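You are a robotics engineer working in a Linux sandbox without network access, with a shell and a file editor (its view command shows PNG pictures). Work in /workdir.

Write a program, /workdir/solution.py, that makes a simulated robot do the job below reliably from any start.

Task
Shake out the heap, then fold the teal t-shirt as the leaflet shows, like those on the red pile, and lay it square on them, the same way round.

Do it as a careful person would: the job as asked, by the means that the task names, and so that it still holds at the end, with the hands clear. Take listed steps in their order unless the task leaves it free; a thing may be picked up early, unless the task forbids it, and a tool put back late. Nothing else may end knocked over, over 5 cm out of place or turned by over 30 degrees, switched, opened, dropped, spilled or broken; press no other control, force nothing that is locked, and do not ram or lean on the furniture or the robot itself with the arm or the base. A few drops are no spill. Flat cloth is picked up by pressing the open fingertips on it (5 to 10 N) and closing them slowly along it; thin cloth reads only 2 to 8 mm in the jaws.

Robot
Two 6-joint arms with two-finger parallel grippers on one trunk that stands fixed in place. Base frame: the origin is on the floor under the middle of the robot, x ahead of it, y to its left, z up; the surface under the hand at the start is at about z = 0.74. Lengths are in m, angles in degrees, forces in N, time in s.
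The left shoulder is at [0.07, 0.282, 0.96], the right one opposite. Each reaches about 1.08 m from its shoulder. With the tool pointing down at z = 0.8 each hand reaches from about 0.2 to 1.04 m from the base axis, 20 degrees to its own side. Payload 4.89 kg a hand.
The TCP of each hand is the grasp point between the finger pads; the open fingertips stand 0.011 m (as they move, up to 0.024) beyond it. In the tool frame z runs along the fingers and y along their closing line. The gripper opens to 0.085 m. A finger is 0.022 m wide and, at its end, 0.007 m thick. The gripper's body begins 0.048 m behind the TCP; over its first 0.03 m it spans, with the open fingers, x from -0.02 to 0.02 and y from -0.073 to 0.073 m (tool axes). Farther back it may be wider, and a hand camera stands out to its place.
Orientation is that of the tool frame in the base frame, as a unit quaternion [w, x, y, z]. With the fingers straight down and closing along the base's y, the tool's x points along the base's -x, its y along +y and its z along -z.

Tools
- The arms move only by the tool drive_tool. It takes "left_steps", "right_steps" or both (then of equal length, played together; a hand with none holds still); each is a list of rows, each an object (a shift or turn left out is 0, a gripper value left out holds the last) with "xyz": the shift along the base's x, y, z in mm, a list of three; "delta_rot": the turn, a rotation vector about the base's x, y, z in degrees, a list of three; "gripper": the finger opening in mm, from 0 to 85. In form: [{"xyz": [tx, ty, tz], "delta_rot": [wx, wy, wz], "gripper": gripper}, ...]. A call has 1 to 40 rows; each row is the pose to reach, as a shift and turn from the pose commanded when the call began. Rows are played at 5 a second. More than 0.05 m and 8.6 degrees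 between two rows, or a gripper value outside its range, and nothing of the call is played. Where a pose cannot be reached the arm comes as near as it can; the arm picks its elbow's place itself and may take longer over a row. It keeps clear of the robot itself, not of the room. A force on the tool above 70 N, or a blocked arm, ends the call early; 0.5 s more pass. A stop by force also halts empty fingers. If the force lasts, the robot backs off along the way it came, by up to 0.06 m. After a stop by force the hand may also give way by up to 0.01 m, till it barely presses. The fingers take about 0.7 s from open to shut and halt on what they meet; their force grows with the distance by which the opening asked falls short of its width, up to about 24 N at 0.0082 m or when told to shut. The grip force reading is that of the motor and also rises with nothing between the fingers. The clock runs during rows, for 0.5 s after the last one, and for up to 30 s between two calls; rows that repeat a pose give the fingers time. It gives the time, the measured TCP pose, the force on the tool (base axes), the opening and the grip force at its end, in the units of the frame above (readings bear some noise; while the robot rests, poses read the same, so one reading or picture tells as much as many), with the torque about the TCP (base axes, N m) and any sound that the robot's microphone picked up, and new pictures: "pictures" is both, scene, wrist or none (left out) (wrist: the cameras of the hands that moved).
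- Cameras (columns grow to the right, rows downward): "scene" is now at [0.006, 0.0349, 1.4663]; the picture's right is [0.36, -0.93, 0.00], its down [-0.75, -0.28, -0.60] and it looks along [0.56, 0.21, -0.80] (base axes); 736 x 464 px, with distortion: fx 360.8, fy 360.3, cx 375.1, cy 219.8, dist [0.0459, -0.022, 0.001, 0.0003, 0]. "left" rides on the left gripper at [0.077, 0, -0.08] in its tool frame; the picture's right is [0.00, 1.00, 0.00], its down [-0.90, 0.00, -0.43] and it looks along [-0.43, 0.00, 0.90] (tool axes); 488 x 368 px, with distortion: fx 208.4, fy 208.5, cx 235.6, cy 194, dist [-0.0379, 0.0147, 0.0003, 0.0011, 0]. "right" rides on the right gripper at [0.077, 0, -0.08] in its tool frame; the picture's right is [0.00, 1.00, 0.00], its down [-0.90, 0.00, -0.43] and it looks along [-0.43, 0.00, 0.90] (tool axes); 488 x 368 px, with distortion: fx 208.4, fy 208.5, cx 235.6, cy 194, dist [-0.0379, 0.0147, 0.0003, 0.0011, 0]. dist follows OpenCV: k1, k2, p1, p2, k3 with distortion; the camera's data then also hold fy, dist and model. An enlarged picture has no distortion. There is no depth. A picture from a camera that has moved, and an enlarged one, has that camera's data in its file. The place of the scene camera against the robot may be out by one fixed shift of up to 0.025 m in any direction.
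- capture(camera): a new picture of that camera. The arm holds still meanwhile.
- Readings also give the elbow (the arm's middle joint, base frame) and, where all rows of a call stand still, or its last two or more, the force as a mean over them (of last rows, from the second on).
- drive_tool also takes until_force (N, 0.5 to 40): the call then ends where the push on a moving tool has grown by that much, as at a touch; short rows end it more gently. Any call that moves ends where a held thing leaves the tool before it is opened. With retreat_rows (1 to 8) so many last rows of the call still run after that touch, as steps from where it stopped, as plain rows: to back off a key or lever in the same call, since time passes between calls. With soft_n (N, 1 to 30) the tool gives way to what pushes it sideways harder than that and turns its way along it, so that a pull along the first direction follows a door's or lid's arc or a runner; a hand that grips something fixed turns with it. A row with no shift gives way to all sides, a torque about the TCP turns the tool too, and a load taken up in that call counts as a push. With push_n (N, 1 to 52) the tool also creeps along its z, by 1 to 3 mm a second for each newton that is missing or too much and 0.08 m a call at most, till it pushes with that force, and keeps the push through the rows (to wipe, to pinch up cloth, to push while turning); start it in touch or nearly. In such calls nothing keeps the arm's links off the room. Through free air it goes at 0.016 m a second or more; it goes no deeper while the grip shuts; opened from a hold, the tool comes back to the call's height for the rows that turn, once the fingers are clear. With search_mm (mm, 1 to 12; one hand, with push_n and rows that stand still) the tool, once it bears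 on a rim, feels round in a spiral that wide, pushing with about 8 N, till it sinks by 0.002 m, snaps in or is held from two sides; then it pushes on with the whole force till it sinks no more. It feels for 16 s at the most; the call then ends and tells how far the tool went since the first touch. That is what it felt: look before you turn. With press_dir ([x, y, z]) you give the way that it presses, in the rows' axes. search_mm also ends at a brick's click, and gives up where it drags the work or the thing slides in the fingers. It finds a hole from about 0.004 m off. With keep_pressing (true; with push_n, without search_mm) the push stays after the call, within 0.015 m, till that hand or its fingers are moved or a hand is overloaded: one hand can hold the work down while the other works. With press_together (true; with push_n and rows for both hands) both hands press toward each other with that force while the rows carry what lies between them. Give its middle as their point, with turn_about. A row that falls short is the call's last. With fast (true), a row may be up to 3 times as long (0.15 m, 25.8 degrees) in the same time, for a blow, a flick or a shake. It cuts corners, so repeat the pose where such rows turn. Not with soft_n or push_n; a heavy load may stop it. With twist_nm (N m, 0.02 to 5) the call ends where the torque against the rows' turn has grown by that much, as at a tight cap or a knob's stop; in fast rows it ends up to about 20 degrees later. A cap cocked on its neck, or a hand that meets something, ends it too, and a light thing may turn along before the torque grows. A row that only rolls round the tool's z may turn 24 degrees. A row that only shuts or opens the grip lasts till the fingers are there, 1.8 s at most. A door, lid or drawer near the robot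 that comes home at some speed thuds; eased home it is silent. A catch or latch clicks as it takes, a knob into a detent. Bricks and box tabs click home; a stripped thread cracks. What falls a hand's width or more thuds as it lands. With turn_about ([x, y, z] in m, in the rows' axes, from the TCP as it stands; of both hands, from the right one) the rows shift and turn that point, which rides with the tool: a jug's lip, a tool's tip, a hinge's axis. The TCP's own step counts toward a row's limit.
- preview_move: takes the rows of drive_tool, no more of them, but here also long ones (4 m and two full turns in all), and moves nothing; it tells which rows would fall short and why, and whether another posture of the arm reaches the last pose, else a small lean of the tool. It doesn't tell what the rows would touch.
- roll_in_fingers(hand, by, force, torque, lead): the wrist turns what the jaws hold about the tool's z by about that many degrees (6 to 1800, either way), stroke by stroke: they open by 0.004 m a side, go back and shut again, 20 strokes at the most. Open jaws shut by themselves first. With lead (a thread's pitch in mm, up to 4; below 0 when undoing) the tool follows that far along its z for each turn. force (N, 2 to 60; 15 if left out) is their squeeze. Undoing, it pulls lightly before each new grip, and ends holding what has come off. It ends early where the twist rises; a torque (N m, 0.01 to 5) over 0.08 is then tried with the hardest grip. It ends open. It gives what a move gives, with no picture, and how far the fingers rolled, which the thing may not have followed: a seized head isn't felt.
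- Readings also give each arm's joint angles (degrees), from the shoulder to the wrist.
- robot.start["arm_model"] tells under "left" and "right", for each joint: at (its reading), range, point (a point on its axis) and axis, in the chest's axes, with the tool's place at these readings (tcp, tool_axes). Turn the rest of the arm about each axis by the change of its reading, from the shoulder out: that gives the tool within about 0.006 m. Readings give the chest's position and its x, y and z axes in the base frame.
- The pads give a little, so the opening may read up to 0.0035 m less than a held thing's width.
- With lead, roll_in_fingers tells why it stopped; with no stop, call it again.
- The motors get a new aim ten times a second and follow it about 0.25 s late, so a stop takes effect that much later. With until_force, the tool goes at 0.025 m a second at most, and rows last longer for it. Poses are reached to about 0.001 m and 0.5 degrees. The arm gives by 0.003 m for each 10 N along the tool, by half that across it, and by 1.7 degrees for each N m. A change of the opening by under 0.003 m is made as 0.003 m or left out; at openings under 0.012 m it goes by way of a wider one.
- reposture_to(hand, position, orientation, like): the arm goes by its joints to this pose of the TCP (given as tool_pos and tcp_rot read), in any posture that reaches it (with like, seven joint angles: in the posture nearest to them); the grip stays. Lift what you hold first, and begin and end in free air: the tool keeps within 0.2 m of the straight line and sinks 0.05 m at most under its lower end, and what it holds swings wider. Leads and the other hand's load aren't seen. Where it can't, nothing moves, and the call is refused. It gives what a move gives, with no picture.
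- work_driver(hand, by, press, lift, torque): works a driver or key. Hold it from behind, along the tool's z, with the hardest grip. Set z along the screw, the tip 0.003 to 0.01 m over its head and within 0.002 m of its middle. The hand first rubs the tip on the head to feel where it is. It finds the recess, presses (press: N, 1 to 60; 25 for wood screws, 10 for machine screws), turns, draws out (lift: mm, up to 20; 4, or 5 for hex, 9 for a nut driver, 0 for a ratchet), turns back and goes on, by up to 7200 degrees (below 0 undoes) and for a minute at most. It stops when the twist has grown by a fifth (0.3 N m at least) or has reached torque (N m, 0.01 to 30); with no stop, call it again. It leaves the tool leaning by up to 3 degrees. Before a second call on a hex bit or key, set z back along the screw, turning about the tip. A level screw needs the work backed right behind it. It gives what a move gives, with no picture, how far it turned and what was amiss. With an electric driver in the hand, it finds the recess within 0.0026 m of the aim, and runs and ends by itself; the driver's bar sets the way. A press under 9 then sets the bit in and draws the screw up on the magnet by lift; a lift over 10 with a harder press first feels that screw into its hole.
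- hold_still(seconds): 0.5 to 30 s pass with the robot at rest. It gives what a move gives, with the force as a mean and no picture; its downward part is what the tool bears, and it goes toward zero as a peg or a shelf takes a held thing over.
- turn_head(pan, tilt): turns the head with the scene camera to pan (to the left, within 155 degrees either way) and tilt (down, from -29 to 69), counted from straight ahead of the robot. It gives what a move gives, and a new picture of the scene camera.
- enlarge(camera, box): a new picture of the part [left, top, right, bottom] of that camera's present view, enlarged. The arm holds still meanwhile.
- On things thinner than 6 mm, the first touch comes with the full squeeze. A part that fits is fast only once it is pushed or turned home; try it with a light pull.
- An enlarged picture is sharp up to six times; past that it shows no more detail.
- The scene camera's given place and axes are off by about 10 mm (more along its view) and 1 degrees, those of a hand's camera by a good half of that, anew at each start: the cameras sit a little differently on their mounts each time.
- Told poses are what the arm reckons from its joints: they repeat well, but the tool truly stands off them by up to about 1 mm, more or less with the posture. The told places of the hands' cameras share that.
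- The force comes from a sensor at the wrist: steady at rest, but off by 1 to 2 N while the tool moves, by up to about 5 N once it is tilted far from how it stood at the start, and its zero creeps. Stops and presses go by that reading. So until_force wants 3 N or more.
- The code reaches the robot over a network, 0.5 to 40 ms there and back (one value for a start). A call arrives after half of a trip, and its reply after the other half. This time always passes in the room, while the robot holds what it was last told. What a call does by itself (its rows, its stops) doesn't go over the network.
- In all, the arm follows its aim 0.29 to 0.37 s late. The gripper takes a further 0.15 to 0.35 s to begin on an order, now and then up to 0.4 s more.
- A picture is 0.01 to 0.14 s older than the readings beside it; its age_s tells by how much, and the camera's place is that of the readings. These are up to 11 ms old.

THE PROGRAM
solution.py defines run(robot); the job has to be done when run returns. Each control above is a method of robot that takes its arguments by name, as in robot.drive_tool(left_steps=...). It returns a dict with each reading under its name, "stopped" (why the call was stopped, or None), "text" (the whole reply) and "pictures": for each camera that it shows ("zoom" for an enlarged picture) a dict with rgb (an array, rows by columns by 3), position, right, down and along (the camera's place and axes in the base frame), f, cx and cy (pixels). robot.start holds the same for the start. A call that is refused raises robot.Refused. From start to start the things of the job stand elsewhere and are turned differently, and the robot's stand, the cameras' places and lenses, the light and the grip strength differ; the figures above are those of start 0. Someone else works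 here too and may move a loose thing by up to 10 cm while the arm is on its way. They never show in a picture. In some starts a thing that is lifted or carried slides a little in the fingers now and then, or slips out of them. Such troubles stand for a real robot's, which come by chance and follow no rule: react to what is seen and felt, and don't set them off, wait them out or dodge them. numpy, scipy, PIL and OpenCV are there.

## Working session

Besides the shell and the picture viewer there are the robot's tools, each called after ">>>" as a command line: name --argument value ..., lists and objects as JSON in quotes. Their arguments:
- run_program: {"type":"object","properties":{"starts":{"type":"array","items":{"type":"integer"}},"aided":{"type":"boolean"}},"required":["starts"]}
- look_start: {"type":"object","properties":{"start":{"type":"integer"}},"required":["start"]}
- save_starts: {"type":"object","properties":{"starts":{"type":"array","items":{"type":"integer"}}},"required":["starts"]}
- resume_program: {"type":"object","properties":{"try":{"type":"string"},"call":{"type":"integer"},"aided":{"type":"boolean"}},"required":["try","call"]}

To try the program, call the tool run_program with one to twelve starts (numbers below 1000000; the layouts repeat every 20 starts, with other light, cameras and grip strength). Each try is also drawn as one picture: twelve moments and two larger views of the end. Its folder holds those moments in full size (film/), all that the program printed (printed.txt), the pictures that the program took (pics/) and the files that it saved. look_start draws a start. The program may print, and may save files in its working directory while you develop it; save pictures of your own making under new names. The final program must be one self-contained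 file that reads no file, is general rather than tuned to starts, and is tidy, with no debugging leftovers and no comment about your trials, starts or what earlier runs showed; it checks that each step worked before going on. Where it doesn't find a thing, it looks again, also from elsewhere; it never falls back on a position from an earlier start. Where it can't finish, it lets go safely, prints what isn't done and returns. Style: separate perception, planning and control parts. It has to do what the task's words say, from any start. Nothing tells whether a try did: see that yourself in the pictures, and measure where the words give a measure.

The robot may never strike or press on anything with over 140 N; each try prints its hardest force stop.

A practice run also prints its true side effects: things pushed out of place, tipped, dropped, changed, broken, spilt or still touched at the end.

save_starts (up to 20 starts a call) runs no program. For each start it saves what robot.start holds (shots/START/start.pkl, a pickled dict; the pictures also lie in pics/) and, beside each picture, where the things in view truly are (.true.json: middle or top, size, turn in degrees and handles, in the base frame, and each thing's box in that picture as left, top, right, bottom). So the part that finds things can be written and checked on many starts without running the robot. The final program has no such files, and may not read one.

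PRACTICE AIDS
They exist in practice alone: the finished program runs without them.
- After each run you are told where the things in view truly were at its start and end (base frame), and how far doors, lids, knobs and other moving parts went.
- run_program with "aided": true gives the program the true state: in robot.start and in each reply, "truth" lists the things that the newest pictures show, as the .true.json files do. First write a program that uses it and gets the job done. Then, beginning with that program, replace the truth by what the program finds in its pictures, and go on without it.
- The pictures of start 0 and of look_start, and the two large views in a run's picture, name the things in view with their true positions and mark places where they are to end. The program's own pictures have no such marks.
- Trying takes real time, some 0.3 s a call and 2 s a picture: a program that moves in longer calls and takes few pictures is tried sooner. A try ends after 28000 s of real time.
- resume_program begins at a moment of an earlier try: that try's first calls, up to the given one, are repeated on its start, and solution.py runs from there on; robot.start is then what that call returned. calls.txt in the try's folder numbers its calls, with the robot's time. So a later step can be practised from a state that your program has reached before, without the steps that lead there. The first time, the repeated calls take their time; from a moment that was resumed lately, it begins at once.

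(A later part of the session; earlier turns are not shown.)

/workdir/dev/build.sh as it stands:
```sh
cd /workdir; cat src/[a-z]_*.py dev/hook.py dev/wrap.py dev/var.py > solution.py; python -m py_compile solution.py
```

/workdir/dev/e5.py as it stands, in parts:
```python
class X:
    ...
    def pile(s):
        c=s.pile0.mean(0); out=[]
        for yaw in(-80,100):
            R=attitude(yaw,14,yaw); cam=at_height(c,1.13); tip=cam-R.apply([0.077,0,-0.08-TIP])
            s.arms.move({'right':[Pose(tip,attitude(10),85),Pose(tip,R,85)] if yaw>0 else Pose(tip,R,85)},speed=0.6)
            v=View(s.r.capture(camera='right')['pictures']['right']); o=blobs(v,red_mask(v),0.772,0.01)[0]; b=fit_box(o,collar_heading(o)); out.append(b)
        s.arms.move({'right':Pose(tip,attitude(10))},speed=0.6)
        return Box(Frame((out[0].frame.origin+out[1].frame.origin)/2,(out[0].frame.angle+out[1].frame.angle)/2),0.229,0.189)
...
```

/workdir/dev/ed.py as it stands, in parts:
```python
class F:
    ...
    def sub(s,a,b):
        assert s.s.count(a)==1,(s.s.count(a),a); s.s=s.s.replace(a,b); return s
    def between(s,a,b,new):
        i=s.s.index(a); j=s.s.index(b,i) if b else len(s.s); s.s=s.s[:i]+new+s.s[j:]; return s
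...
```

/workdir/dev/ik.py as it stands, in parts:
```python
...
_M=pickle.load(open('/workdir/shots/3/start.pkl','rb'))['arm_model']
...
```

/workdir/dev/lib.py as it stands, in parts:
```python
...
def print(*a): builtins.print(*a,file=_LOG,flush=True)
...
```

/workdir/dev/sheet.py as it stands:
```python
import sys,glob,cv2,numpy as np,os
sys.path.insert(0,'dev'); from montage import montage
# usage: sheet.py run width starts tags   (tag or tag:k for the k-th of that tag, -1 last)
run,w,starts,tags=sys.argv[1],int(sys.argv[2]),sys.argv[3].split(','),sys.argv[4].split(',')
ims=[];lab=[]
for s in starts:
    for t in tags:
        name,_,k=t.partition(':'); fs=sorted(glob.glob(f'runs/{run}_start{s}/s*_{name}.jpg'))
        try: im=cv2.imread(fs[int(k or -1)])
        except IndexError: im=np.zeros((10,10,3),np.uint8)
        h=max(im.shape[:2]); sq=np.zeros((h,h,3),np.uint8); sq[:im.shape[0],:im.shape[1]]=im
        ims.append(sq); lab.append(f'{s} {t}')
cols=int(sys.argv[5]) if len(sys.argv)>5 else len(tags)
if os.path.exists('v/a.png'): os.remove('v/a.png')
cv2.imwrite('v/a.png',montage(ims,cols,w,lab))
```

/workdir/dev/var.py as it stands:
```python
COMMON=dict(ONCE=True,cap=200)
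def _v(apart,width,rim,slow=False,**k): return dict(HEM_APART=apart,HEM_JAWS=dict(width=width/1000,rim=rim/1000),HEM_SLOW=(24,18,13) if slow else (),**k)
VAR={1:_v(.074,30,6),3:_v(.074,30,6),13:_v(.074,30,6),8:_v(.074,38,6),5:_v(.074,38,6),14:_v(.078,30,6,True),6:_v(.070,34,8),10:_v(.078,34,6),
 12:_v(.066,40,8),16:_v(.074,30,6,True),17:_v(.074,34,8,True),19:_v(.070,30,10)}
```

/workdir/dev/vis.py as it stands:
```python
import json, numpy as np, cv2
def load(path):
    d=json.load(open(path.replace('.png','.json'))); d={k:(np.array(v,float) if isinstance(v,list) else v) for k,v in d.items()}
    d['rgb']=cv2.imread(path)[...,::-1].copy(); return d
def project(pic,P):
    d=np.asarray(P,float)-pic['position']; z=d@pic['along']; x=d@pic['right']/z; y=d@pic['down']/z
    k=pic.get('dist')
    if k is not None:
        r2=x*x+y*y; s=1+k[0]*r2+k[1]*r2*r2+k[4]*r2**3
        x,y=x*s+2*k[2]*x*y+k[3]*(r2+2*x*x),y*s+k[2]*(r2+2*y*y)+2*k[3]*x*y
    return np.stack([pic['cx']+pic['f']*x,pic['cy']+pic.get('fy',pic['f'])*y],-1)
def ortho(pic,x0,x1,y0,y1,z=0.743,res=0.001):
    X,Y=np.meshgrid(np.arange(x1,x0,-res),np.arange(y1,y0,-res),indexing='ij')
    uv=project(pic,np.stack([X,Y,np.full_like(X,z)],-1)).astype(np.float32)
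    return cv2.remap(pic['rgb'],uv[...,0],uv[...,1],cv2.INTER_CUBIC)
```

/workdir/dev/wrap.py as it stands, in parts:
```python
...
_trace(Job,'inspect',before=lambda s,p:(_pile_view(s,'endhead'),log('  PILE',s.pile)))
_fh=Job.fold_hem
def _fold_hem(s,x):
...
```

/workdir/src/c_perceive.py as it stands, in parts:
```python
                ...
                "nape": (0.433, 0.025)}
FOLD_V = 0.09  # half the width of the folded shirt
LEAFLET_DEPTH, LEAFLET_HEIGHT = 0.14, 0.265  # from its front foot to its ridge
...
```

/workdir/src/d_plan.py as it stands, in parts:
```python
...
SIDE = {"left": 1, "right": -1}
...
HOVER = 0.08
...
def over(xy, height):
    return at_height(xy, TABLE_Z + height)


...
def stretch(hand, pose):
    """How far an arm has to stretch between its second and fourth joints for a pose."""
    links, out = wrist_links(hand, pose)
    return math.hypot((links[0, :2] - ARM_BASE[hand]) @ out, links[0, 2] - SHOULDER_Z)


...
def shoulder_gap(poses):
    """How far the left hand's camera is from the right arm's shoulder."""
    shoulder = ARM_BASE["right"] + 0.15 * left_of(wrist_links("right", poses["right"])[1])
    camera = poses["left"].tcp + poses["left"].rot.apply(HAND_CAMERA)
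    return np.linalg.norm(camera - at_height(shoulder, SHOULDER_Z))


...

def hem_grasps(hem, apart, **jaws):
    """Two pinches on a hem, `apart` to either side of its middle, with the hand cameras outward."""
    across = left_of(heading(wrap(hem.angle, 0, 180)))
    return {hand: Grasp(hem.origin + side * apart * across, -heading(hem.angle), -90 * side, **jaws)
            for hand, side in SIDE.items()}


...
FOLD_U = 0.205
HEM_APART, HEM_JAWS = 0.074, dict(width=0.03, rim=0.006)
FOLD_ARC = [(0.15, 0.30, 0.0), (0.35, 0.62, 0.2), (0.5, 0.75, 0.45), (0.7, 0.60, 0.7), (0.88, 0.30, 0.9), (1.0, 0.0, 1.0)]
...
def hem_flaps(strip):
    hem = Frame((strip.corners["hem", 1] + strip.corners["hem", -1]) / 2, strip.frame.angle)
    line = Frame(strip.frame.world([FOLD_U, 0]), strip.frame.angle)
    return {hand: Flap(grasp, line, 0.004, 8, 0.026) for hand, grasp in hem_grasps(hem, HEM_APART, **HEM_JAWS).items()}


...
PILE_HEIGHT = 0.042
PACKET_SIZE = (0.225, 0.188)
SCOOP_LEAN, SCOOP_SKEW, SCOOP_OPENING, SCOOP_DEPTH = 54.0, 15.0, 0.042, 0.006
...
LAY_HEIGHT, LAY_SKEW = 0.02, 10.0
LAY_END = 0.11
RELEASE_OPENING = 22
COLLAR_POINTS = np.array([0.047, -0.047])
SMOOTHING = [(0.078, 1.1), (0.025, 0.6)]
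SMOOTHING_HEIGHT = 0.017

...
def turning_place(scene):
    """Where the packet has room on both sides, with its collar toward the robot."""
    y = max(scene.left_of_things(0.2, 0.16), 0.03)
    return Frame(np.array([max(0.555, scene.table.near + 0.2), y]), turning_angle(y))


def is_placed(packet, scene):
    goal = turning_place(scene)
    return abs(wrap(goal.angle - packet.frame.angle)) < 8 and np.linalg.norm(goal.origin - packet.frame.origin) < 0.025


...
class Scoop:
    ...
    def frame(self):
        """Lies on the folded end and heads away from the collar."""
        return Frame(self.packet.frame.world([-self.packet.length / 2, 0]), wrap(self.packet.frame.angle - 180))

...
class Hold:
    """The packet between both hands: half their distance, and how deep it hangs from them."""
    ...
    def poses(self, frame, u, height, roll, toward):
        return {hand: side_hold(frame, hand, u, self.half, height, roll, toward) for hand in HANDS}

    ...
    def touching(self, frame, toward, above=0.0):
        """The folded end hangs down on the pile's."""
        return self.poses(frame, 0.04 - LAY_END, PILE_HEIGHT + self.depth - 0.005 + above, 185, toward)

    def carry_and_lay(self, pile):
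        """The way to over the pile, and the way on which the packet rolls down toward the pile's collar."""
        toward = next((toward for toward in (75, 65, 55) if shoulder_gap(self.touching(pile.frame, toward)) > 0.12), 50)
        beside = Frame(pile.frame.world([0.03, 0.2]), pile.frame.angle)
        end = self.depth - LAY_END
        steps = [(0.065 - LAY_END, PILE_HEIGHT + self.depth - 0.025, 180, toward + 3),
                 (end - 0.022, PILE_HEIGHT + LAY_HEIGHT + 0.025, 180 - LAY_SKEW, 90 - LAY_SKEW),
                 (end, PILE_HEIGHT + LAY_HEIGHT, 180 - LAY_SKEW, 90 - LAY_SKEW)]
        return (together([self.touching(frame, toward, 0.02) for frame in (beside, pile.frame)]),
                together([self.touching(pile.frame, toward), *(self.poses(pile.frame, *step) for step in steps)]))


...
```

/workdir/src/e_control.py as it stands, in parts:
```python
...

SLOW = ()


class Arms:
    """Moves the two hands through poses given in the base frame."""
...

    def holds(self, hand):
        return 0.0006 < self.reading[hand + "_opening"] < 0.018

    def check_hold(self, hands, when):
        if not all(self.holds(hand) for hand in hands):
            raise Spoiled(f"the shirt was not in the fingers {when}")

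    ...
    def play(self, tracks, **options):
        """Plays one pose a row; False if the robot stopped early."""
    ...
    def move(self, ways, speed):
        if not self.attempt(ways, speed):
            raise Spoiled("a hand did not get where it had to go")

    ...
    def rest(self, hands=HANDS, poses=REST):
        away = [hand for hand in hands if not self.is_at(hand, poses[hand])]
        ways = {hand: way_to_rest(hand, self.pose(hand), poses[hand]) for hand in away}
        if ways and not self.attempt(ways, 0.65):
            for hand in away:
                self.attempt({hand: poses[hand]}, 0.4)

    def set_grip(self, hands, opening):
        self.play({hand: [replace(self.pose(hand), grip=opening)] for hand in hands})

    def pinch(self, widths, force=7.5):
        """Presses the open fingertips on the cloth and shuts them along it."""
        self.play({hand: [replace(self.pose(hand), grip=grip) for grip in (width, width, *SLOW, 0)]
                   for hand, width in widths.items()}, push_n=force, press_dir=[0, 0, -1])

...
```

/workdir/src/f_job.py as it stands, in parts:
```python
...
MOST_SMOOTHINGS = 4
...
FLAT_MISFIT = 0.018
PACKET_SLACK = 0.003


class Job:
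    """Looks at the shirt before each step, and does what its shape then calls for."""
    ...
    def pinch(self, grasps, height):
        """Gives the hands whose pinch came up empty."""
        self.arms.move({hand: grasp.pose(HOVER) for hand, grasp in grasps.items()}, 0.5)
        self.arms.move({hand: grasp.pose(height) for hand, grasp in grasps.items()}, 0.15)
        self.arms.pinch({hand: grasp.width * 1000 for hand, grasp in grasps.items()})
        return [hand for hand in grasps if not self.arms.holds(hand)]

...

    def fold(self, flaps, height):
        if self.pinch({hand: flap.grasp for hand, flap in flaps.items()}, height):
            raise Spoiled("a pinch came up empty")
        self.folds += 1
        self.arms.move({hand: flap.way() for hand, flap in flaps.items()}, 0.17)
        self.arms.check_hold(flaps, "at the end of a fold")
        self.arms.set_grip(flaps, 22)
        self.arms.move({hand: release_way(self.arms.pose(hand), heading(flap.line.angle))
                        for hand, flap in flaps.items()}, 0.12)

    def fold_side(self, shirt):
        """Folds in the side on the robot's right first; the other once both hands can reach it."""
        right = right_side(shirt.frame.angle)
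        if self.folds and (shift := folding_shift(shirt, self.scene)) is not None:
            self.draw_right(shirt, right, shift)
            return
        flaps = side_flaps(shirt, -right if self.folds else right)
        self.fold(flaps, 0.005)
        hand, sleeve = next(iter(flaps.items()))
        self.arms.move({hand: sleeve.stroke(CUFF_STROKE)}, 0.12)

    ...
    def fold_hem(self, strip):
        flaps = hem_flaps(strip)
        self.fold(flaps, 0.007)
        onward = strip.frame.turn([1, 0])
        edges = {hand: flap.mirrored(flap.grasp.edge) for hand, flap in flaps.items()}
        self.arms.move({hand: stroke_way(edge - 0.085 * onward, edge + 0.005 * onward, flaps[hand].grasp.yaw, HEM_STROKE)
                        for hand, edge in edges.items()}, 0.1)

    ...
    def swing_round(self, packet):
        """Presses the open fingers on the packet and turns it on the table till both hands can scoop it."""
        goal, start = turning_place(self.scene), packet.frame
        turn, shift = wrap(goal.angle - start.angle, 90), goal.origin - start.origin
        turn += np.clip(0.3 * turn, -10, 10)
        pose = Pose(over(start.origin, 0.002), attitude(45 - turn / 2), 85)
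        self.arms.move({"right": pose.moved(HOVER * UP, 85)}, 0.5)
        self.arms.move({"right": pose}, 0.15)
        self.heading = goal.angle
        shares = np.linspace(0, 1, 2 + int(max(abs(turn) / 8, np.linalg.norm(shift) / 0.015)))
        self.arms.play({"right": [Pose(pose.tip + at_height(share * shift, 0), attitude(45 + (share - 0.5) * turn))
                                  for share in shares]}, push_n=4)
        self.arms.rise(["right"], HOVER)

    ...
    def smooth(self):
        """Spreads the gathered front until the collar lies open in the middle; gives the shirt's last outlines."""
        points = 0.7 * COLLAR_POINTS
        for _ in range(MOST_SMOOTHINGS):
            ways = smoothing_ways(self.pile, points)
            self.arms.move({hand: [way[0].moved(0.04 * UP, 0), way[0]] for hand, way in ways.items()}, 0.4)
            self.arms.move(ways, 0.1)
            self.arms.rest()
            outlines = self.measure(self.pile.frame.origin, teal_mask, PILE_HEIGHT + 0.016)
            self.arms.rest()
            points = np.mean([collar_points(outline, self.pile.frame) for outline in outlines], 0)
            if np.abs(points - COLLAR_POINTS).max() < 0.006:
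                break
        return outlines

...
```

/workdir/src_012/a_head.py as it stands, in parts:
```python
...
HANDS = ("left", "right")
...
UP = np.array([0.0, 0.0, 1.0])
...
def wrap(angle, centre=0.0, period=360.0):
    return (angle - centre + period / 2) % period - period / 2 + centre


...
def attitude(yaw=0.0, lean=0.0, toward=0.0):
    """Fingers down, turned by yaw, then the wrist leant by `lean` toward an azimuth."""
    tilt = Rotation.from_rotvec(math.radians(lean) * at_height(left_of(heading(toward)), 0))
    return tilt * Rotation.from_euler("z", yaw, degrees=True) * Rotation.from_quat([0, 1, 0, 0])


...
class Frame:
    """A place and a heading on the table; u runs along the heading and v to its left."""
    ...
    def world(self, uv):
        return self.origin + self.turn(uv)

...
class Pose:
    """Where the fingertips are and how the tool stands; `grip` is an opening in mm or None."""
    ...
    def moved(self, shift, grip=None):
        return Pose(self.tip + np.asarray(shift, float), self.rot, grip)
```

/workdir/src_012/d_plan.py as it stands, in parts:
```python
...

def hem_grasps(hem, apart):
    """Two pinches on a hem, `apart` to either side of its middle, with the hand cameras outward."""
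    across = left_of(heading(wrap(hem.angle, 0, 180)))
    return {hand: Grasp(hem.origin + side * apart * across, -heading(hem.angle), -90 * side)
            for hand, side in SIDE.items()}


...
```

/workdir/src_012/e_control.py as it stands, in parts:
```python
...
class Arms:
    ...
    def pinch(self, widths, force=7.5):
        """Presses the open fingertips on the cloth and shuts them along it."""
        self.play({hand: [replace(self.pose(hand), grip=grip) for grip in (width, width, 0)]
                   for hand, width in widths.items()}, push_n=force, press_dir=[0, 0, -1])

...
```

```bash
cd /workdir && cat dev/t6.py; cat dev/ik.py; cat dev/dry.py | head -70
```

```text
import sys,glob; sys.path.insert(0,'dev')
exec(''.join(open(f).read() for f in sorted(glob.glob('src/[a-e]_*.py'))))
np.set_printoptions(precision=3,suppress=True,linewidth=200)
PILES=[(.479,-.232,30),(.461,-.497,-13),(.378,-.339,11),(.354,-.37,-4),(.452,-.239,31),(.46,-.363,3),(.396,-.538,6),(.479,-.402,-23),(.363,-.369,-1),(.43,-.471,-27),(.364,-.341,-5),(.41,-.237,-18),(.448,-.404,-1),(.389,-.342,20),(.538,-.348,17),(.411,-.362,-9),(.453,-.395,25),(.56,-.374,30),(.365,-.373,-16),(.401,-.394,-4)]
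def gap(l,r):
    sh=at_height(ARM_BASE['right']+0.15*left_of(wrist_links('right',r)[1]),0.96); c=l.tcp+l.rot.apply([.077,0,-.08]); return np.linalg.norm(c-sh)
def run(k,path,lean,d):
    global LAY_PATH,SCOOP_LEAN
    LAY_PATH,SCOOP_LEAN=path,lean; x,y,a=PILES[k]; P=Box(Frame(np.array([x,y]),a),*PACKET_SIZE); H=Hold(.08,d)
    W={h:[within_reach(h,p,np.zeros((0,3))) for p in H.carry(P)[h]+H.lay(P)[h]] for h in HANDS}
    class A(Arms):
        def __init__(s): pass
        def pose(s,h): return H.lift(Frame(np.array([.67,.04]),4))[h][-1]
    T=A().tracks(W,0.01,4); g=[gap(l,r) for l,r in zip(T['left'],T['right'])]; i=np.argmin(g); return round(g[i],3),round(i/len(g),2)
if __name__=='__main__':
  print('16 bad',run(16,[(0.005,-0.005,170,75),(0.05,-0.035,170,78)],62,.165),'3 ok',run(3,[(0.04,-0.015,185,75),(0.065,-0.035,180,78)],55,.163),'19 ok',run(19,[(0.015,0.0,150,75),(0.055,-0.03,155,78)],55,.163))
  for k in range(20): print(k,*[run(k,[(0.04,-0.005,r,t),(0.065,-0.025,r-5,t+3)],53,.153) for r,t in((185,75),(185,60),(185,45),(165,75),(165,60))])
import pickle,numpy as np
from scipy.spatial.transform import Rotation as R_
from scipy import optimize as O_
_M=pickle.load(open('/workdir/shots/3/start.pkl','rb'))['arm_model']
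def fk(h,q):
    m=_M[h]; P=np.array(m['point']+[m['tcp']],float); A=np.array(m['axis'],float); T=np.array(m['tool_axes'],float); qq=np.insert(q,2,0)
    for k in range(7):
        if k==2: continue
        r=R_.from_rotvec(A[k]/np.linalg.norm(A[k])*np.radians(qq[k]-m['at'][k])); P[k+1:]=P[k]+r.apply(P[k+1:]-P[k]); A[k+1:]=r.apply(A[k+1:]); T=r.apply(T)
    return P+[0,0,0.96],A,R_.from_matrix(T.T)
def home(h): return np.delete(np.array(_M[h]['at'],float),2)
def ik(h,tcp,rot,q):
    def f(q): P,A,r=fk(h,q); return np.r_[P[-1]-tcp,0.2*(r*rot.inv()).as_rotvec()]
    s=O_.least_squares(f,q,x_scale=50,method='lm'); return s.x,np.linalg.norm(s.fun)
def follow(h,poses,n=4):
    q=home(h); P,A,r=fk(h,q); p=P[-1]; out=[]
    for g in poses:
        d=(g.rot*r.inv()).as_rotvec()
        for s in np.arange(1,n+1)/n: q,e=ik(h,p+s*(g.tcp-p),R_.from_rotvec(s*d)*r,q)
        p,r=g.tcp,g.rot; out.append(q.copy())
    return out
# kinematic dry run of the planning and control code with made-up outlines
import sys,glob,pickle; sys.path.insert(0,'dev')
exec(''.join(open(f).read() for f in sorted(glob.glob('src/[a-z]_*.py'))))
from vis import load
class Fake:
    class Refused(Exception): pass
    def __init__(s):
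        s.start={}; s.t=0
        for h in HANDS: s.start.update({h+'_tool_pos':REST[h].tcp,h+'_tcp_rot':[0,0,1,0],h+'_opening':0.085})
        s.start['stopped']=None; s.r=dict(s.start); s.pic=load(sorted(glob.glob('runs/008_start3/pics/*scene*.png'))[-1])
    def drive_tool(s,fast=False,**k):
        r=dict(s.r)
        for h in HANDS:
            rows=k.get(h+'_steps')
            if not rows: continue
            assert 1<=len(rows)<=40
            w,x,y,z=r[h+'_tcp_rot']; R=Rotation.from_quat([x,y,z,w]); P=np.array(r[h+'_tool_pos']); lp,lr=np.zeros(3),Rotation.identity(); st=[]
            for row in rows:
                p,q=np.array(row['xyz'])/1000,Rotation.from_rotvec(row['delta_rot'],degrees=True); m=3 if fast else 1
                assert np.linalg.norm(p-lp)<0.05*m and np.degrees((q*lr.inv()).magnitude())<8.6*m,(p-lp,fast)
                lp,lr=p,q; st.append(stretch(h,Pose(P+p+(q*R).apply([0,0,TIP]),q*R)))
                c=clearance(h,Pose(P+p+(q*R).apply([0,0,TIP]),q*R),j.arms.obstacles)
                if c<0.062: print('  close',h,round(c,3),(P+p).round(2),[f.name for f in __import__('traceback').extract_stack()][-6:-2])
                if 'gripper' in row: r[h+'_opening']=max(0.003,row['gripper']/1000)
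            if max(st)>0.815 or min(st)<0.14: print('  reach',h,round(min(st),3),round(max(st),3),(P+p).round(2),[f.name for f in __import__('traceback').extract_stack()][-6:-2])
            x,y,z,w=(q*R).as_quat(); r[h+'_tcp_rot']=[w,x,y,z]; r[h+'_tool_pos']=P+p; n=len(rows)
        s.t+=n*0.2+0.5; s.r=r; return r
    def capture(s,camera): return {'pictures':{camera:s.pic}}
    def enlarge(s,**k): return {'pictures':{'zoom':s.pic}}
def poly(F,folded=()): return resample(F.world(np.array(list(pattern(folded).values()))))
exec(open('dev/var.py').read())
_wr=within_reach
def within_reach(h,p,o):
    r=_wr(h,p,o); a=np.degrees((r.rot*p.rot.inv()).magnitude())
    if a>1 and clearance(h,p,o)<ARM_CLEARANCE: print('    leant',h,round(a),p.tip.round(2),'gap %.3f'%clearance(h,p,o),[f.name for f in __import__('traceback').extract_stack()][-7:-3])
    return r
for near,left,pc,pa,lc,la,flip in((0.204,0.6,(0.41,-0.237),-18,(0.731,-0.302),9,0),(0.204,0.6,(0.41,-0.237),-18,(0.731,-0.302),9,1),(0.28,0.62,(0.48,-0.23),30,(0.818,-0.356),-4,1),(0.2,0.42,(0.4,-0.54),6,(0.783,-0.426),5,0),(0.3,0.45,(0.56,-0.37),30,(0.84,-0.349),-2,1),(0.2,0.45,(0.46,-0.363),3,(0.766,-0.338),-5,0),(0.2,0.45,(0.479,-0.402),-23,(0.761,-0.515),-3,0),(0.2,0.6,(0.411,-0.362),-9,(0.749,-0.272),2,1)):
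    r=Fake(); j=Job(r); j.eyes.wide=r.pic; j.view=View(r.pic); P=Box(Frame(np.array(pc),pa),.229,.189)
    j.scene=Scene(Table(near,near+.7,left),resample(Box(Frame(np.array(lc),la),.193,.42).corners(),0.01),resample(P.corners())); j.arms.obstacles=j.scene.obstacles
    y=spread_line(j.scene); x0=hem_line(j.scene,1 if flip else -1)+(0.025 if flip else -0.025); F=Frame(np.array([x0,y]),180*flip); print('case',near,y,F,'gap %.3f'%clearance('right',Pose(over((.722,.024),0),attitude()),j.arms.obstacles))
    heap=resample(np.array([[near+.12,.2],[near+.12,.38],[near+.33,.38],[near+.33,.2]])); tr=resample(np.array([[near+.24,.35],[near+.14,0.1],[near+.24,-.06],[near+.34,0.1]]))
    rt=1 if flip else -1; sh=folding_shift(fit_pattern(poly(F,[rt]),[rt],[F.angle]),j.scene); F2=Frame(F.origin+(0 if sh is None else sh),F.angle)
    B=Box(Frame(F2.world([.33,0]),F.angle),.225,.188); T=Box(turning_place(j.scene),.225,.188)
    diag=resample(np.array([[.36,y+.24],[.36,y-.24],[.68,y-.12],[.62,y+.12]]))
    seq=[heap,tr,tr,diag,resample(np.array([[.68,y+.166],[.68,y-.166],[.45,y-.166],[.36,y-.25],[.36,y+.25],[.45,y+.166]])),poly(F),poly(F,[rt])]+([poly(F2,[rt])] if sh is not None else [])+[poly(F2,[1,-1]),resample(B.corners())]+([] if is_placed(B,j.scene) else [resample(T.corners())])+[resample(T.corners())]
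    def look(height=0,hands=HANDS): j.arms.rest(hands); return seq.pop(0)
    def measure(spot,mask,h):
        for yaw in(-80,100): pose=viewing_pose(spot,yaw); j.arms.move({"right": [replace(pose, rot=attitude(10)), pose] if yaw > 0 else pose}, 0.6)
        return [resample(P.corners())]*2
    j.look=look; j.measure=measure; j.survey=lambda:None; collar_heading=lambda o:pa; find_hem_corner=lambda v,o:None; crease_share=lambda v,b:0; blobs=lambda *a:[]; collar_points=lambda o,f:COLLAR_POINTS
    shares=[0.0 if flip else 0.02,0,0.1]; print_share=lambda v:shares.pop(0)
    while not j.done: j.step()
    print('done',r.t,len(seq))
```

```bash
cd /workdir && cat > dev/t9.py <<'E'
import sys,glob; sys.path.insert(0,'dev')
exec(''.join(open(f).read() for f in sorted(glob.glob('src/[a-e]_*.py'))))
np.set_printoptions(precision=0,suppress=True,linewidth=200)
from ik import *
import ik as IK
print({h:IK._M[h]['range'] for h in HANDS})
PILES=[(.479,-.232,30),(.461,-.497,-13),(.378,-.339,11),(.354,-.37,-4),(.452,-.239,31),(.46,-.363,3),(.396,-.538,6),(.479,-.402,-23),(.363,-.369,-1),(.43,-.471,-27),(.364,-.341,-5),(.41,-.237,-18),(.448,-.404,-1),(.389,-.342,20),(.538,-.348,17),(.411,-.362,-9),(.453,-.395,25),(.56,-.374,30),(.365,-.373,-16),(.401,-.394,-4)]
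H=Hold(.08,.153)
for k,(x,y,a) in enumerate(PILES):
    F=Frame(np.array([x,y]),a); out=[]
    for u in(-.07,-.095):
        for roll,t in((185,75),(185,55),(160,75)):
            P=H.poses(F,u,PILE_HEIGHT+.148,roll,t); out.append('%.3f/%.3f/%.3f'%(shoulder_gap(P),stretch('right',P['right']),stretch('left',P['left'])))
    print(k,*out,sep='  ')
E
python dev/t9.py; grep -h "drive" runs/015_start*/log.txt | grep -iE "lean|short|reach|block" | cut -c1-260 | head -20
```

```text
{'left': [[-170.0, 170.0], [-95.0, 112.0], [0.0, 0.0], [2.0, 164.0], [-66.0, 273.0], [-170.0, 170.0], [-175.0, 175.0]], 'right': [[-170.0, 170.0], [-95.0, 112.0], [0.0, 0.0], [2.0, 164.0], [-66.0, 273.0], [-170.0, 170.0], [-175.0, 175.0]]}
0  0.226/0.518/0.405  0.276/0.558/0.432  0.225/0.518/0.405  0.199/0.500/0.406  0.249/0.538/0.430  0.198/0.500/0.406
1  0.197/0.447/0.679  0.240/0.489/0.752  0.202/0.447/0.679  0.175/0.429/0.661  0.215/0.469/0.733  0.181/0.429/0.661
2  0.142/0.390/0.455  0.166/0.424/0.493  0.151/0.390/0.455  0.135/0.374/0.449  0.148/0.405/0.486  0.146/0.374/0.449
3  0.174/0.335/0.490  0.174/0.371/0.549  0.188/0.335/0.490  0.180/0.320/0.477  0.165/0.352/0.534  0.193/0.320/0.477
4  0.196/0.499/0.399  0.246/0.536/0.421  0.195/0.499/0.399  0.170/0.481/0.402  0.219/0.516/0.421  0.170/0.481/0.402
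5  0.203/0.432/0.526  0.243/0.475/0.583  0.209/0.432/0.526  0.183/0.414/0.514  0.219/0.455/0.568  0.190/0.414/0.514
6  0.089/0.506/0.653  0.141/0.522/0.691  0.068/0.506/0.653  0.070/0.493/0.647  0.120/0.506/0.684  0.044/0.493/0.647
7  0.285/0.350/0.658  0.311/0.409/0.750  0.298/0.350/0.658  0.272/0.331/0.635  0.293/0.387/0.727  0.286/0.331/0.635
8  0.163/0.351/0.488  0.171/0.386/0.543  0.176/0.351/0.488  0.165/0.335/0.476  0.159/0.367/0.529  0.178/0.335/0.476
9  0.227/0.353/0.695  0.249/0.402/0.786  0.240/0.353/0.695  0.218/0.335/0.673  0.232/0.381/0.763  0.232/0.335/0.673
10  0.201/0.321/0.471  0.201/0.362/0.536  0.215/0.321/0.471  0.204/0.305/0.456  0.192/0.342/0.519  0.219/0.305/0.456
11  0.333/0.251/0.475  0.338/0.310/0.569  0.349/0.251/0.475  0.332/0.236/0.452  0.329/0.290/0.547  0.349/0.236/0.452
12  0.183/0.428/0.562  0.222/0.469/0.621  0.190/0.428/0.562  0.164/0.411/0.549  0.199/0.449/0.606  0.172/0.411/0.549
13  0.112/0.432/0.462  0.150/0.460/0.489  0.115/0.432/0.462  0.098/0.416/0.462  0.128/0.442/0.487  0.102/0.416/0.462
14  0.245/0.548/0.541  0.297/0.588/0.583  0.243/0.548/0.541  0.218/0.530/0.534  0.269/0.568/0.573  0.215/0.530/0.534
15  0.213/0.347/0.525  0.231/0.393/0.600  0.226/0.347/0.525  0.207/0.329/0.508  0.215/0.372/0.581  0.221/0.329/0.508
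16  0.128/0.524/0.541  0.182/0.546/0.565  0.115/0.524/0.541  0.104/0.509/0.542  0.157/0.529/0.564  0.088/0.509/0.542
17  0.242/0.627/0.574  0.294/0.653/0.600  0.229/0.627/0.574  0.217/0.612/0.575  0.269/0.635/0.598  0.203/0.612/0.575
18  0.220/0.300/0.531  0.213/0.341/0.613  0.235/0.300/0.531  0.228/0.284/0.512  0.206/0.322/0.592  0.243/0.284/0.512
19  0.168/0.379/0.535  0.192/0.418/0.596  0.179/0.379/0.535  0.160/0.362/0.521  0.173/0.398/0.580  0.172/0.362/0.521
```

```bash
cd /workdir && for s in 1 3 13 8 5 14 6 10 12 16 17 19; do echo "$s $(grep -A4 '> fold_hem' runs/015_start$s/log.txt | sed -n 4,5p | grep -oE ' o[0-9.]+ g[0-9.]+' | tr '\n' ' ') $(grep -oE 'crease [0-9.]+' runs/015_start$s/log.txt | head -2| tr '\n' ' ')"; done; python dev/sheet.py 015 300 1,3,13,8,5,14,6,10,12,16,17,19 packet:0,twist:0 6
```

```text
1  o4.0 g31.1  o6.5 g14.9  o3.6 g31.2  o5.9 g13.9  crease 0.000 crease 0.000 
3  o4.3 g11.3  o3.6 g7.4  o4.1 g10.9  o3.6 g6.3  crease 0.000 crease 0.000 
13  o3.5 g38.9  o6.4 g23.9  o3.5 g38.8  o6.1 g23.5  crease 0.000 crease 0.000 
8  o6.0 g28.7  o3.6 g40.0  o5.2 g25.6  o3.6 g39.8  crease 0.000 crease 0.004 
5  o4.5 g26.0  o4.5 g41.9  o3.5 g41.5  o4.5 g41.6  crease 0.000 crease 0.000 
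14  o4.8 g42.5  o4.4 g8.6  o4.4 g43.2  o4.4 g8.6  crease 0.000 crease 0.000 
6  o2.2 g33.7  o6.8 g3.0  o2.2 g33.8  o2.9 g32.0  crease 0.002 crease 0.042 
10  o2.3 g20.2  o4.6 g20.8  o2.3 g21.1  o4.6 g20.4  crease 0.000 crease 0.000 
12  o5.9 g41.5  o5.7 g41.7  o5.9 g41.8  o5.7 g42.1  crease 0.000 crease 0.000 
16  o6.8 g9.4  o5.3 g5.1  o6.5 g7.7  o4.6 g3.4  crease 0.000 crease 0.000 
17  o3.9 g30.7  o4.5 g5.4  o3.9 g30.6  o3.9 g4.1  crease 0.000 crease 0.000 
19  o3.6 g5.7  o3.9 g7.0  o3.3 g5.3  o3.6 g6.2  crease 0.000 crease 0.000 
```

View /workdir/v/a.png

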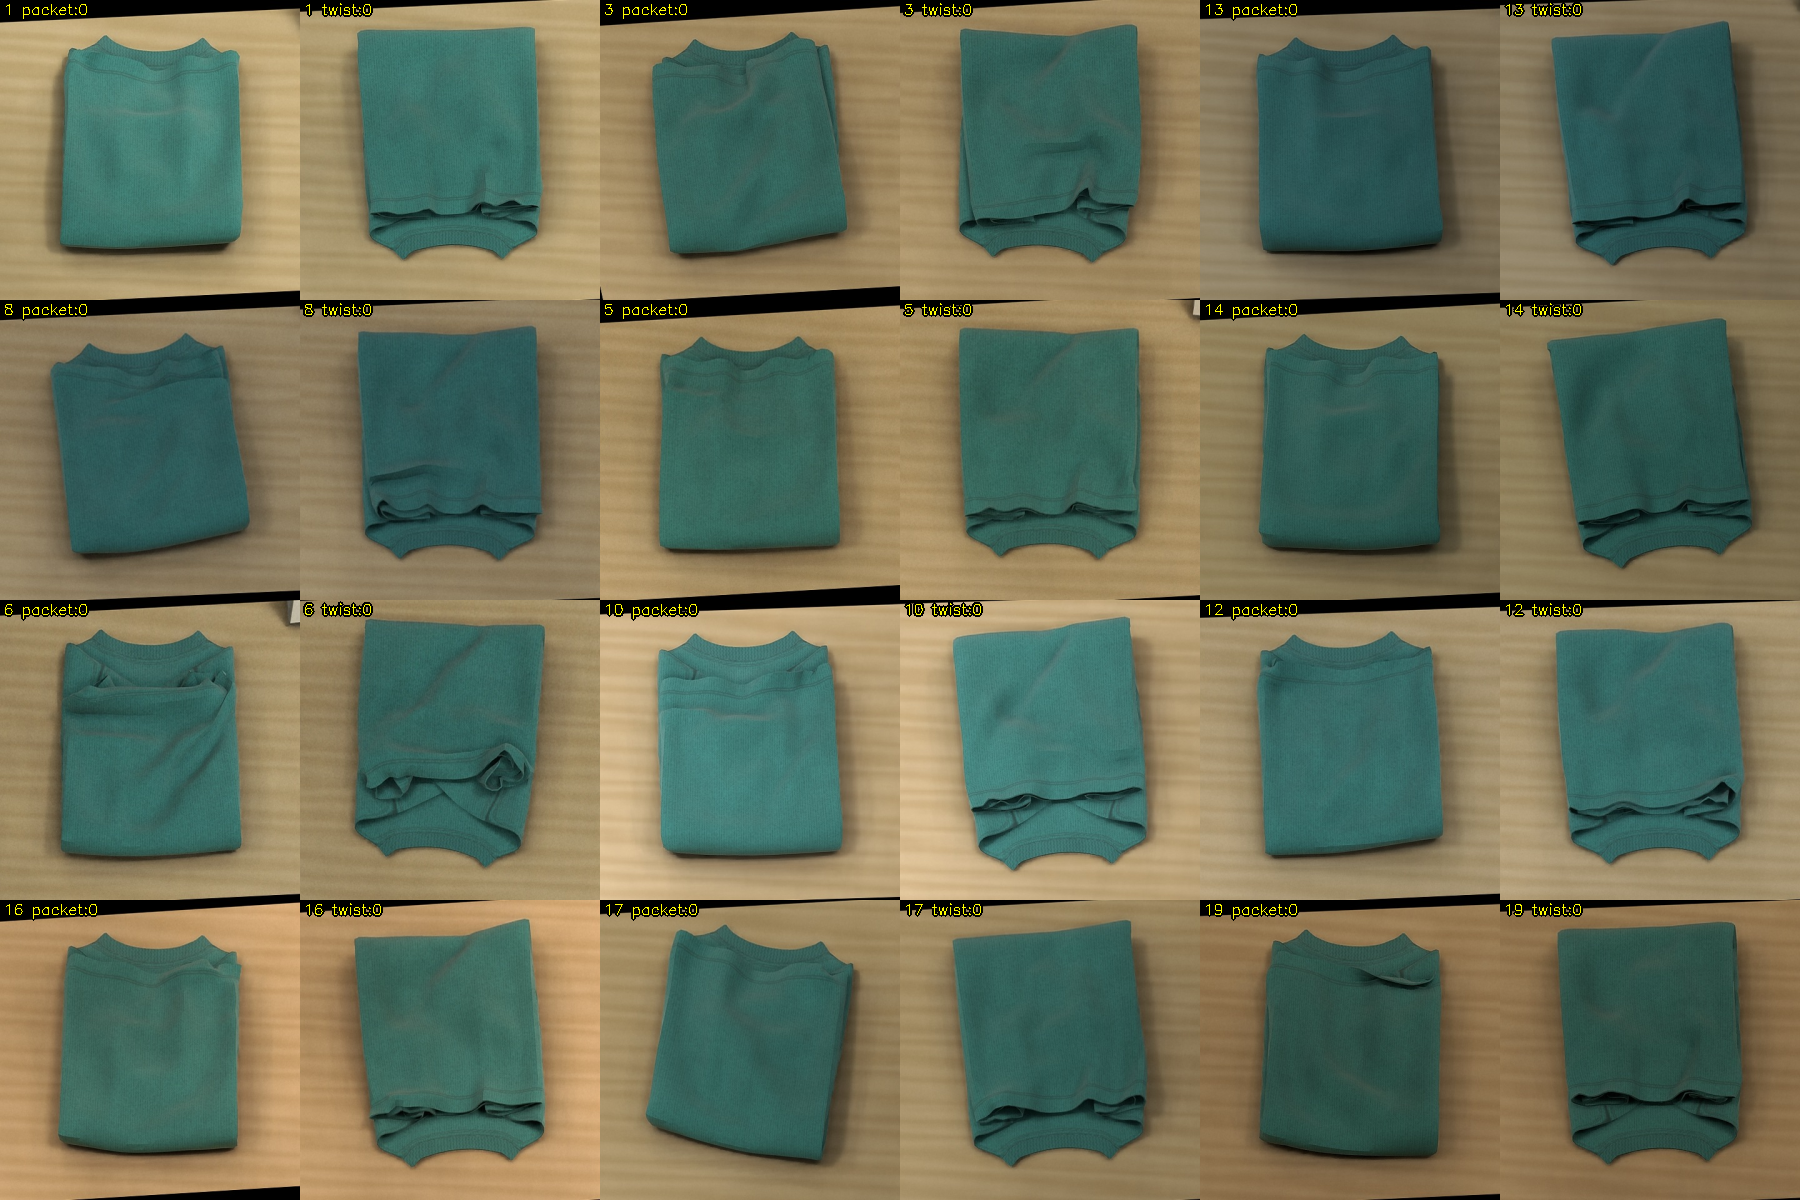

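```bash
cd /workdir && for s in 1 3 13 8 5 14 6 10 12 16 17 19; do echo "$s $(grep -E '^   Box' runs/015_start$s/log.txt | head -2 | sed -E 's/.*array\(\[([^]]*)\]\), angle=np.float64\(([-0-9]*\.[0-9]).*/\1 ang \2 |/' | tr '\n' ' ') $(grep -A3 '> swing_round' runs/015_start$s/log.txt | sed -n 4p | cut -c1-90)"; done; cat dev/ed.py
```

```text
1  0.631, -0.088 ang 1.8 | 0.534, 0.032 ang 182.4 |    #50 drive t=81.9 r=1109 r[0.555, 0.029, 0.76] F[0.4, -0.5, 4.6] o85.1 g0.0
3 0.545, 0.048 ang 5.9 | 0.535, 0.031 ang 179.4 |    #50 drive t=82.7 r=1113 r[0.555, 0.03, 0.76] F[0.2, 0.0, 4.5] o85.2 g1.1
13 0.531, 0.056 ang 2.2 | 0.536, 0.061 ang 186.3 |    #50 drive t=82.7 r=1112 r[0.554, 0.064, 0.76] F[-0.5, -0.4, 4.6] o85.1 g0.1
8 0.546, 0.017 ang 7.8 | 0.538, 0.031 ang 181.9 |    #50 drive t=87.1 r=1216 r[0.555, 0.03, 0.76] F[-0.1, 0.0, 4.1] o85.2 g0.2
5 0.522, 0.057 ang 1.1 | 0.539, 0.032 ang 180.6 |    #50 drive t=83.1 r=1182 r[0.555, 0.036, 0.76] F[-0.8, 0.0, 3.7] o85.1 g0.9
14 0.627, 0.059 ang -1.0 | 0.538, 0.025 ang 188.9 |    #50 drive t=85.8 r=1420 r[0.555, 0.03, 0.761] F[0.3, 0.8, 3.8] o85.2 g0.5
6  0.526, -0.073 ang 1.9 | 0.538, 0.029 ang 177.4 |    #54 drive t=86.8 r=1111 r[0.555, 0.03, 0.761] F[-1.0, -1.0, 3.4] o85.3 g0.6
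10 0.532, 0.034 ang 1.8 | 0.54 , 0.028 ang 185.9 |    #50 drive t=80.6 r=1018 r[0.555, 0.03, 0.76] F[-0.4, 0.7, 3.7] o85.1 g0.1
12 0.522, 0.024 ang 3.3 | 0.536, 0.025 ang 184.4 |    #50 drive t=79.8 r=1164 r[0.555, 0.03, 0.759] F[-0.9, -0.4, 4.7] o85.3 g0.7
16 0.533, 0.053 ang -1.4 | 0.534, 0.025 ang 185.4 |    #50 drive t=79.7 r=1041 r[0.554, 0.03, 0.76] F[-0.8, -0.4, 4.0] o85.1 g1.0
17 0.582, 0.078 ang -9.2 | 0.535, 0.027 ang 185.9 |    #50 drive t=87.3 r=1389 r[0.555, 0.03, 0.761] F[0.0, 1.0, 3.9] o85.2 g0.2
19  0.564, -0.021 ang -1.7 | 0.534, 0.027 ang 182.9 |    #50 drive t=84.1 r=1125 r[0.554, 0.03, 0.76] F[-0.7, -0.2, 4.9] o85.2 g1.3
class F:
    def __init__(s,n):
        import glob; s.p=glob.glob(f'/workdir/src/{n}_*.py')[0] if len(n)==1 else n; s.s=open(s.p).read()
    def sub(s,a,b):
        assert s.s.count(a)==1,(s.s.count(a),a); s.s=s.s.replace(a,b); return s
    def between(s,a,b,new):
        i=s.s.index(a); j=s.s.index(b,i) if b else len(s.s); s.s=s.s[:i]+new+s.s[j:]; return s
    def __enter__(s): return s
    def __exit__(s,e,*a):
        if not e: open(s.p,'w').write(s.s)
```

```bash
cd /workdir && cp -r src src_015 && PYTHONPATH=dev python - <<'E'
from ed import F
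with F('c') as f:
    f.sub("FOLD_V = 0.09  #","FOLD_V = 0.087  #")
with F('d') as f:
    f.sub("HEM_APART, HEM_JAWS = 0.074, dict(width=0.03, rim=0.006)","HEM_APART = 0.072")
    f.sub("hem_grasps(hem, HEM_APART, **HEM_JAWS)","hem_grasps(hem, HEM_APART)")
    f.sub("def hem_grasps(hem, apart, **jaws):","def hem_grasps(hem, apart):")
    f.sub("-90 * side, **jaws)","-90 * side)")
    f.sub("PACKET_SIZE = (0.225, 0.188)","PACKET_SIZE = (0.222, 0.182)")
    f.sub("LAY_END = 0.11\n","LAY_END = 0.11\nLAY_TOUCH = 0.015\nTWIST_LAG, TWIST_BACK = 10.0, 10.0\nSQUARING_V, SQUARING_Z = 0.101, 0.0\n")
    f.sub("self.poses(frame, 0.04 - LAY_END,","self.poses(frame, LAY_TOUCH - LAY_END,")
    f.sub("[(0.065 - LAY_END,","[(LAY_TOUCH + 0.027 - LAY_END,")
    f.sub('''def is_placed(packet, scene):''','''def swing_way(start, goal):
    """Open fingers turn the packet beyond the goal, since it lags, and then back, which untwists its top."""
    turn, shift = wrap(goal.angle - start.angle, 90), goal.origin - start.origin
    beyond, back = (np.clip(turn / 30, -1, 1) * angle for angle in (TWIST_LAG, TWIST_BACK))
    shares = np.linspace(0, 1, 2 + int(max(abs(turn + beyond) / 8, np.linalg.norm(shift) / 0.015)))
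    steps = [(share, share * (turn + beyond)) for share in shares] + [(1, turn + beyond - k * back) for k in (0, 0.5, 1, 1)]
    return [Pose(over(start.origin + share * shift, 0.002), attitude(40 - turn / 2 + yaw), 85) for share, yaw in steps]


def is_placed(packet, scene):''')
    f.s+='''

def squaring_ways(pile):
    """Open fingers pat both sides in, where the grip has drawn the lower layers out."""
    return {hand: [Pose(over(pile.frame.world([0.055, side * (SQUARING_V + gap)]), PILE_HEIGHT + SQUARING_Z + rise),
                        attitude(pile.frame.angle - 90 * side), 40)
                   for gap, rise in ((0.03, 0.07), (0.03, 0), (0, 0), (0, 0), (0.02, 0), (0.03, 0.07))]
            for hand, side in SIDE.items()}
'''
with F('e') as f:
    f.sub("SLOW = ()\n\n\n","")
    f.sub("(width, width, *SLOW, 0)","(width, width, 0)")
    f.sub('''    def holds(self, hand):
        return 0.0006 <''','''    def holds(self, hand, least=0.0006):
        return least <''')
with F('f') as f:
    f.sub("PACKET_SLACK = 0.003\n","PACKET_SLACK = 0.003\nSQUARING = True\n")
    f.between("    def fold(self, flaps, height):","        self.folds += 1",'''    def fold(self, flaps, height, least):
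        """Pinches again where the jaws read less than `least`, which means that layers are missing."""
        thin = list(flaps)
        for again in (False, True):
            if again:
                self.arms.set_grip(thin, 30)
            self.pinch({hand: flaps[hand].grasp for hand in thin}, height)
            thin = [hand for hand in thin if not self.arms.holds(hand, least)]
            if not thin:
                break
        self.arms.check_hold(flaps, "after a pinch")
''')
    f.sub("self.fold(flaps, 0.005)","self.fold(flaps, 0.005, 0.001)")
    f.sub("self.fold(flaps, 0.007)","self.fold(flaps, 0.007, 0.0029)")
    f.between("        goal, start = turning_place(self.scene), packet.frame","        self.arms.rise([\"right\"], HOVER)",'''        goal = turning_place(self.scene)
        way = swing_way(packet.frame, goal)
        self.arms.move({"right": way[0].moved(HOVER * UP, 85)}, 0.5)
        self.arms.move({"right": way[0]}, 0.15)
        self.heading = goal.angle
        self.arms.play({"right": way}, push_n=4)
''')
    f.sub('''            self.arms.move(ways, 0.1)
            self.arms.rest()
''','''            self.arms.move(ways, 0.1)
            if SQUARING:
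                ways = squaring_ways(self.pile)
                self.arms.move({hand: [way[0].moved(0.04 * UP, 40), way[0]] for hand, way in ways.items()}, 0.4)
                self.arms.move(ways, 0.1)
            self.arms.rest()
''')
    f.sub("if np.abs(points - COLLAR_POINTS).max() < 0.006:","if points[0] - points[1] > 0.083 and abs(points.mean()) < 0.008:")
with F('dev/wrap.py') as f:
    f.between("_fh=Job.fold_hem","_tp=Job","")
E
cat > dev/var.py <<'E'
COMMON=dict(ONCE=True,cap=175,MOST_SMOOTHINGS=2)
def _v(touch,back,sq,**k): return dict(LAY_TOUCH=touch/1000,TWIST_BACK=back,SQUARING=sq,**k)
VAR={1:_v(15,10,True),3:_v(15,10,True),13:_v(15,10,True),8:_v(15,16,False,TWIST_LAG=14),5:_v(5,10,False),14:_v(5,16,True,TWIST_LAG=14),6:_v(15,10,True,SQUARING_V=.098),10:_v(20,10,False,PACKET_SLACK=0.005),
 12:_v(5,20,True,SQUARING_Z=-0.003,TWIST_LAG=16),16:_v(15,16,True,PACKET_SLACK=0.005),17:_v(10,10,True,SQUARING_V=.098),19:_v(10,6,False,PACKET_SLACK=0.001)}
E
sh dev/build.sh && python dev/dry.py 2>&1 | grep -v leant | tail -25; grep -n "def pinch" -A8 src/f_job.py
```

```text
case 0.204 0.17263925265707358 Frame(origin=array([0.3277371 , 0.17263925]), angle=0) gap 0.052
done 191.59999999999994 0
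case 0.204 0.17263925265707358 Frame(origin=array([0.697     , 0.17263925]), angle=180) gap 0.052
done 188.1999999999999 0
case 0.28 0.19408940065762942 Frame(origin=array([0.773    , 0.1940894]), angle=180) gap 0.163
done 187.19999999999996 0
case 0.2 0.05 Frame(origin=array([0.285, 0.05 ]), angle=0) gap 0.122
done 185.09999999999997 0
case 0.3 0.11399557862888396 Frame(origin=array([0.793     , 0.11399558]), angle=180) gap 0.176
done 188.19999999999993 0
case 0.2 0.1290013255751819 Frame(origin=array([0.30382895, 0.12900133]), angle=0) gap 0.119
done 191.99999999999994 0
case 0.2 0.05 Frame(origin=array([0.285, 0.05 ]), angle=0) gap 0.138
done 184.29999999999998 0
case 0.2 0.19123987510580143 Frame(origin=array([0.74021053, 0.19123988]), angle=180) gap 0.087
done 188.79999999999993 0
140:    def pinch(self, grasps, height):
141-        """Gives the hands whose pinch came up empty."""
142-        self.arms.move({hand: grasp.pose(HOVER) for hand, grasp in grasps.items()}, 0.5)
143-        self.arms.move({hand: grasp.pose(height) for hand, grasp in grasps.items()}, 0.15)
144-        self.arms.pinch({hand: grasp.width * 1000 for hand, grasp in grasps.items()})
145-        return [hand for hand in grasps if not self.arms.holds(hand)]
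146-
147-    def take(self, grasps):
148-        """Pinches crumpled cloth; where the fingers come up empty, once more, wider and farther in."""
```

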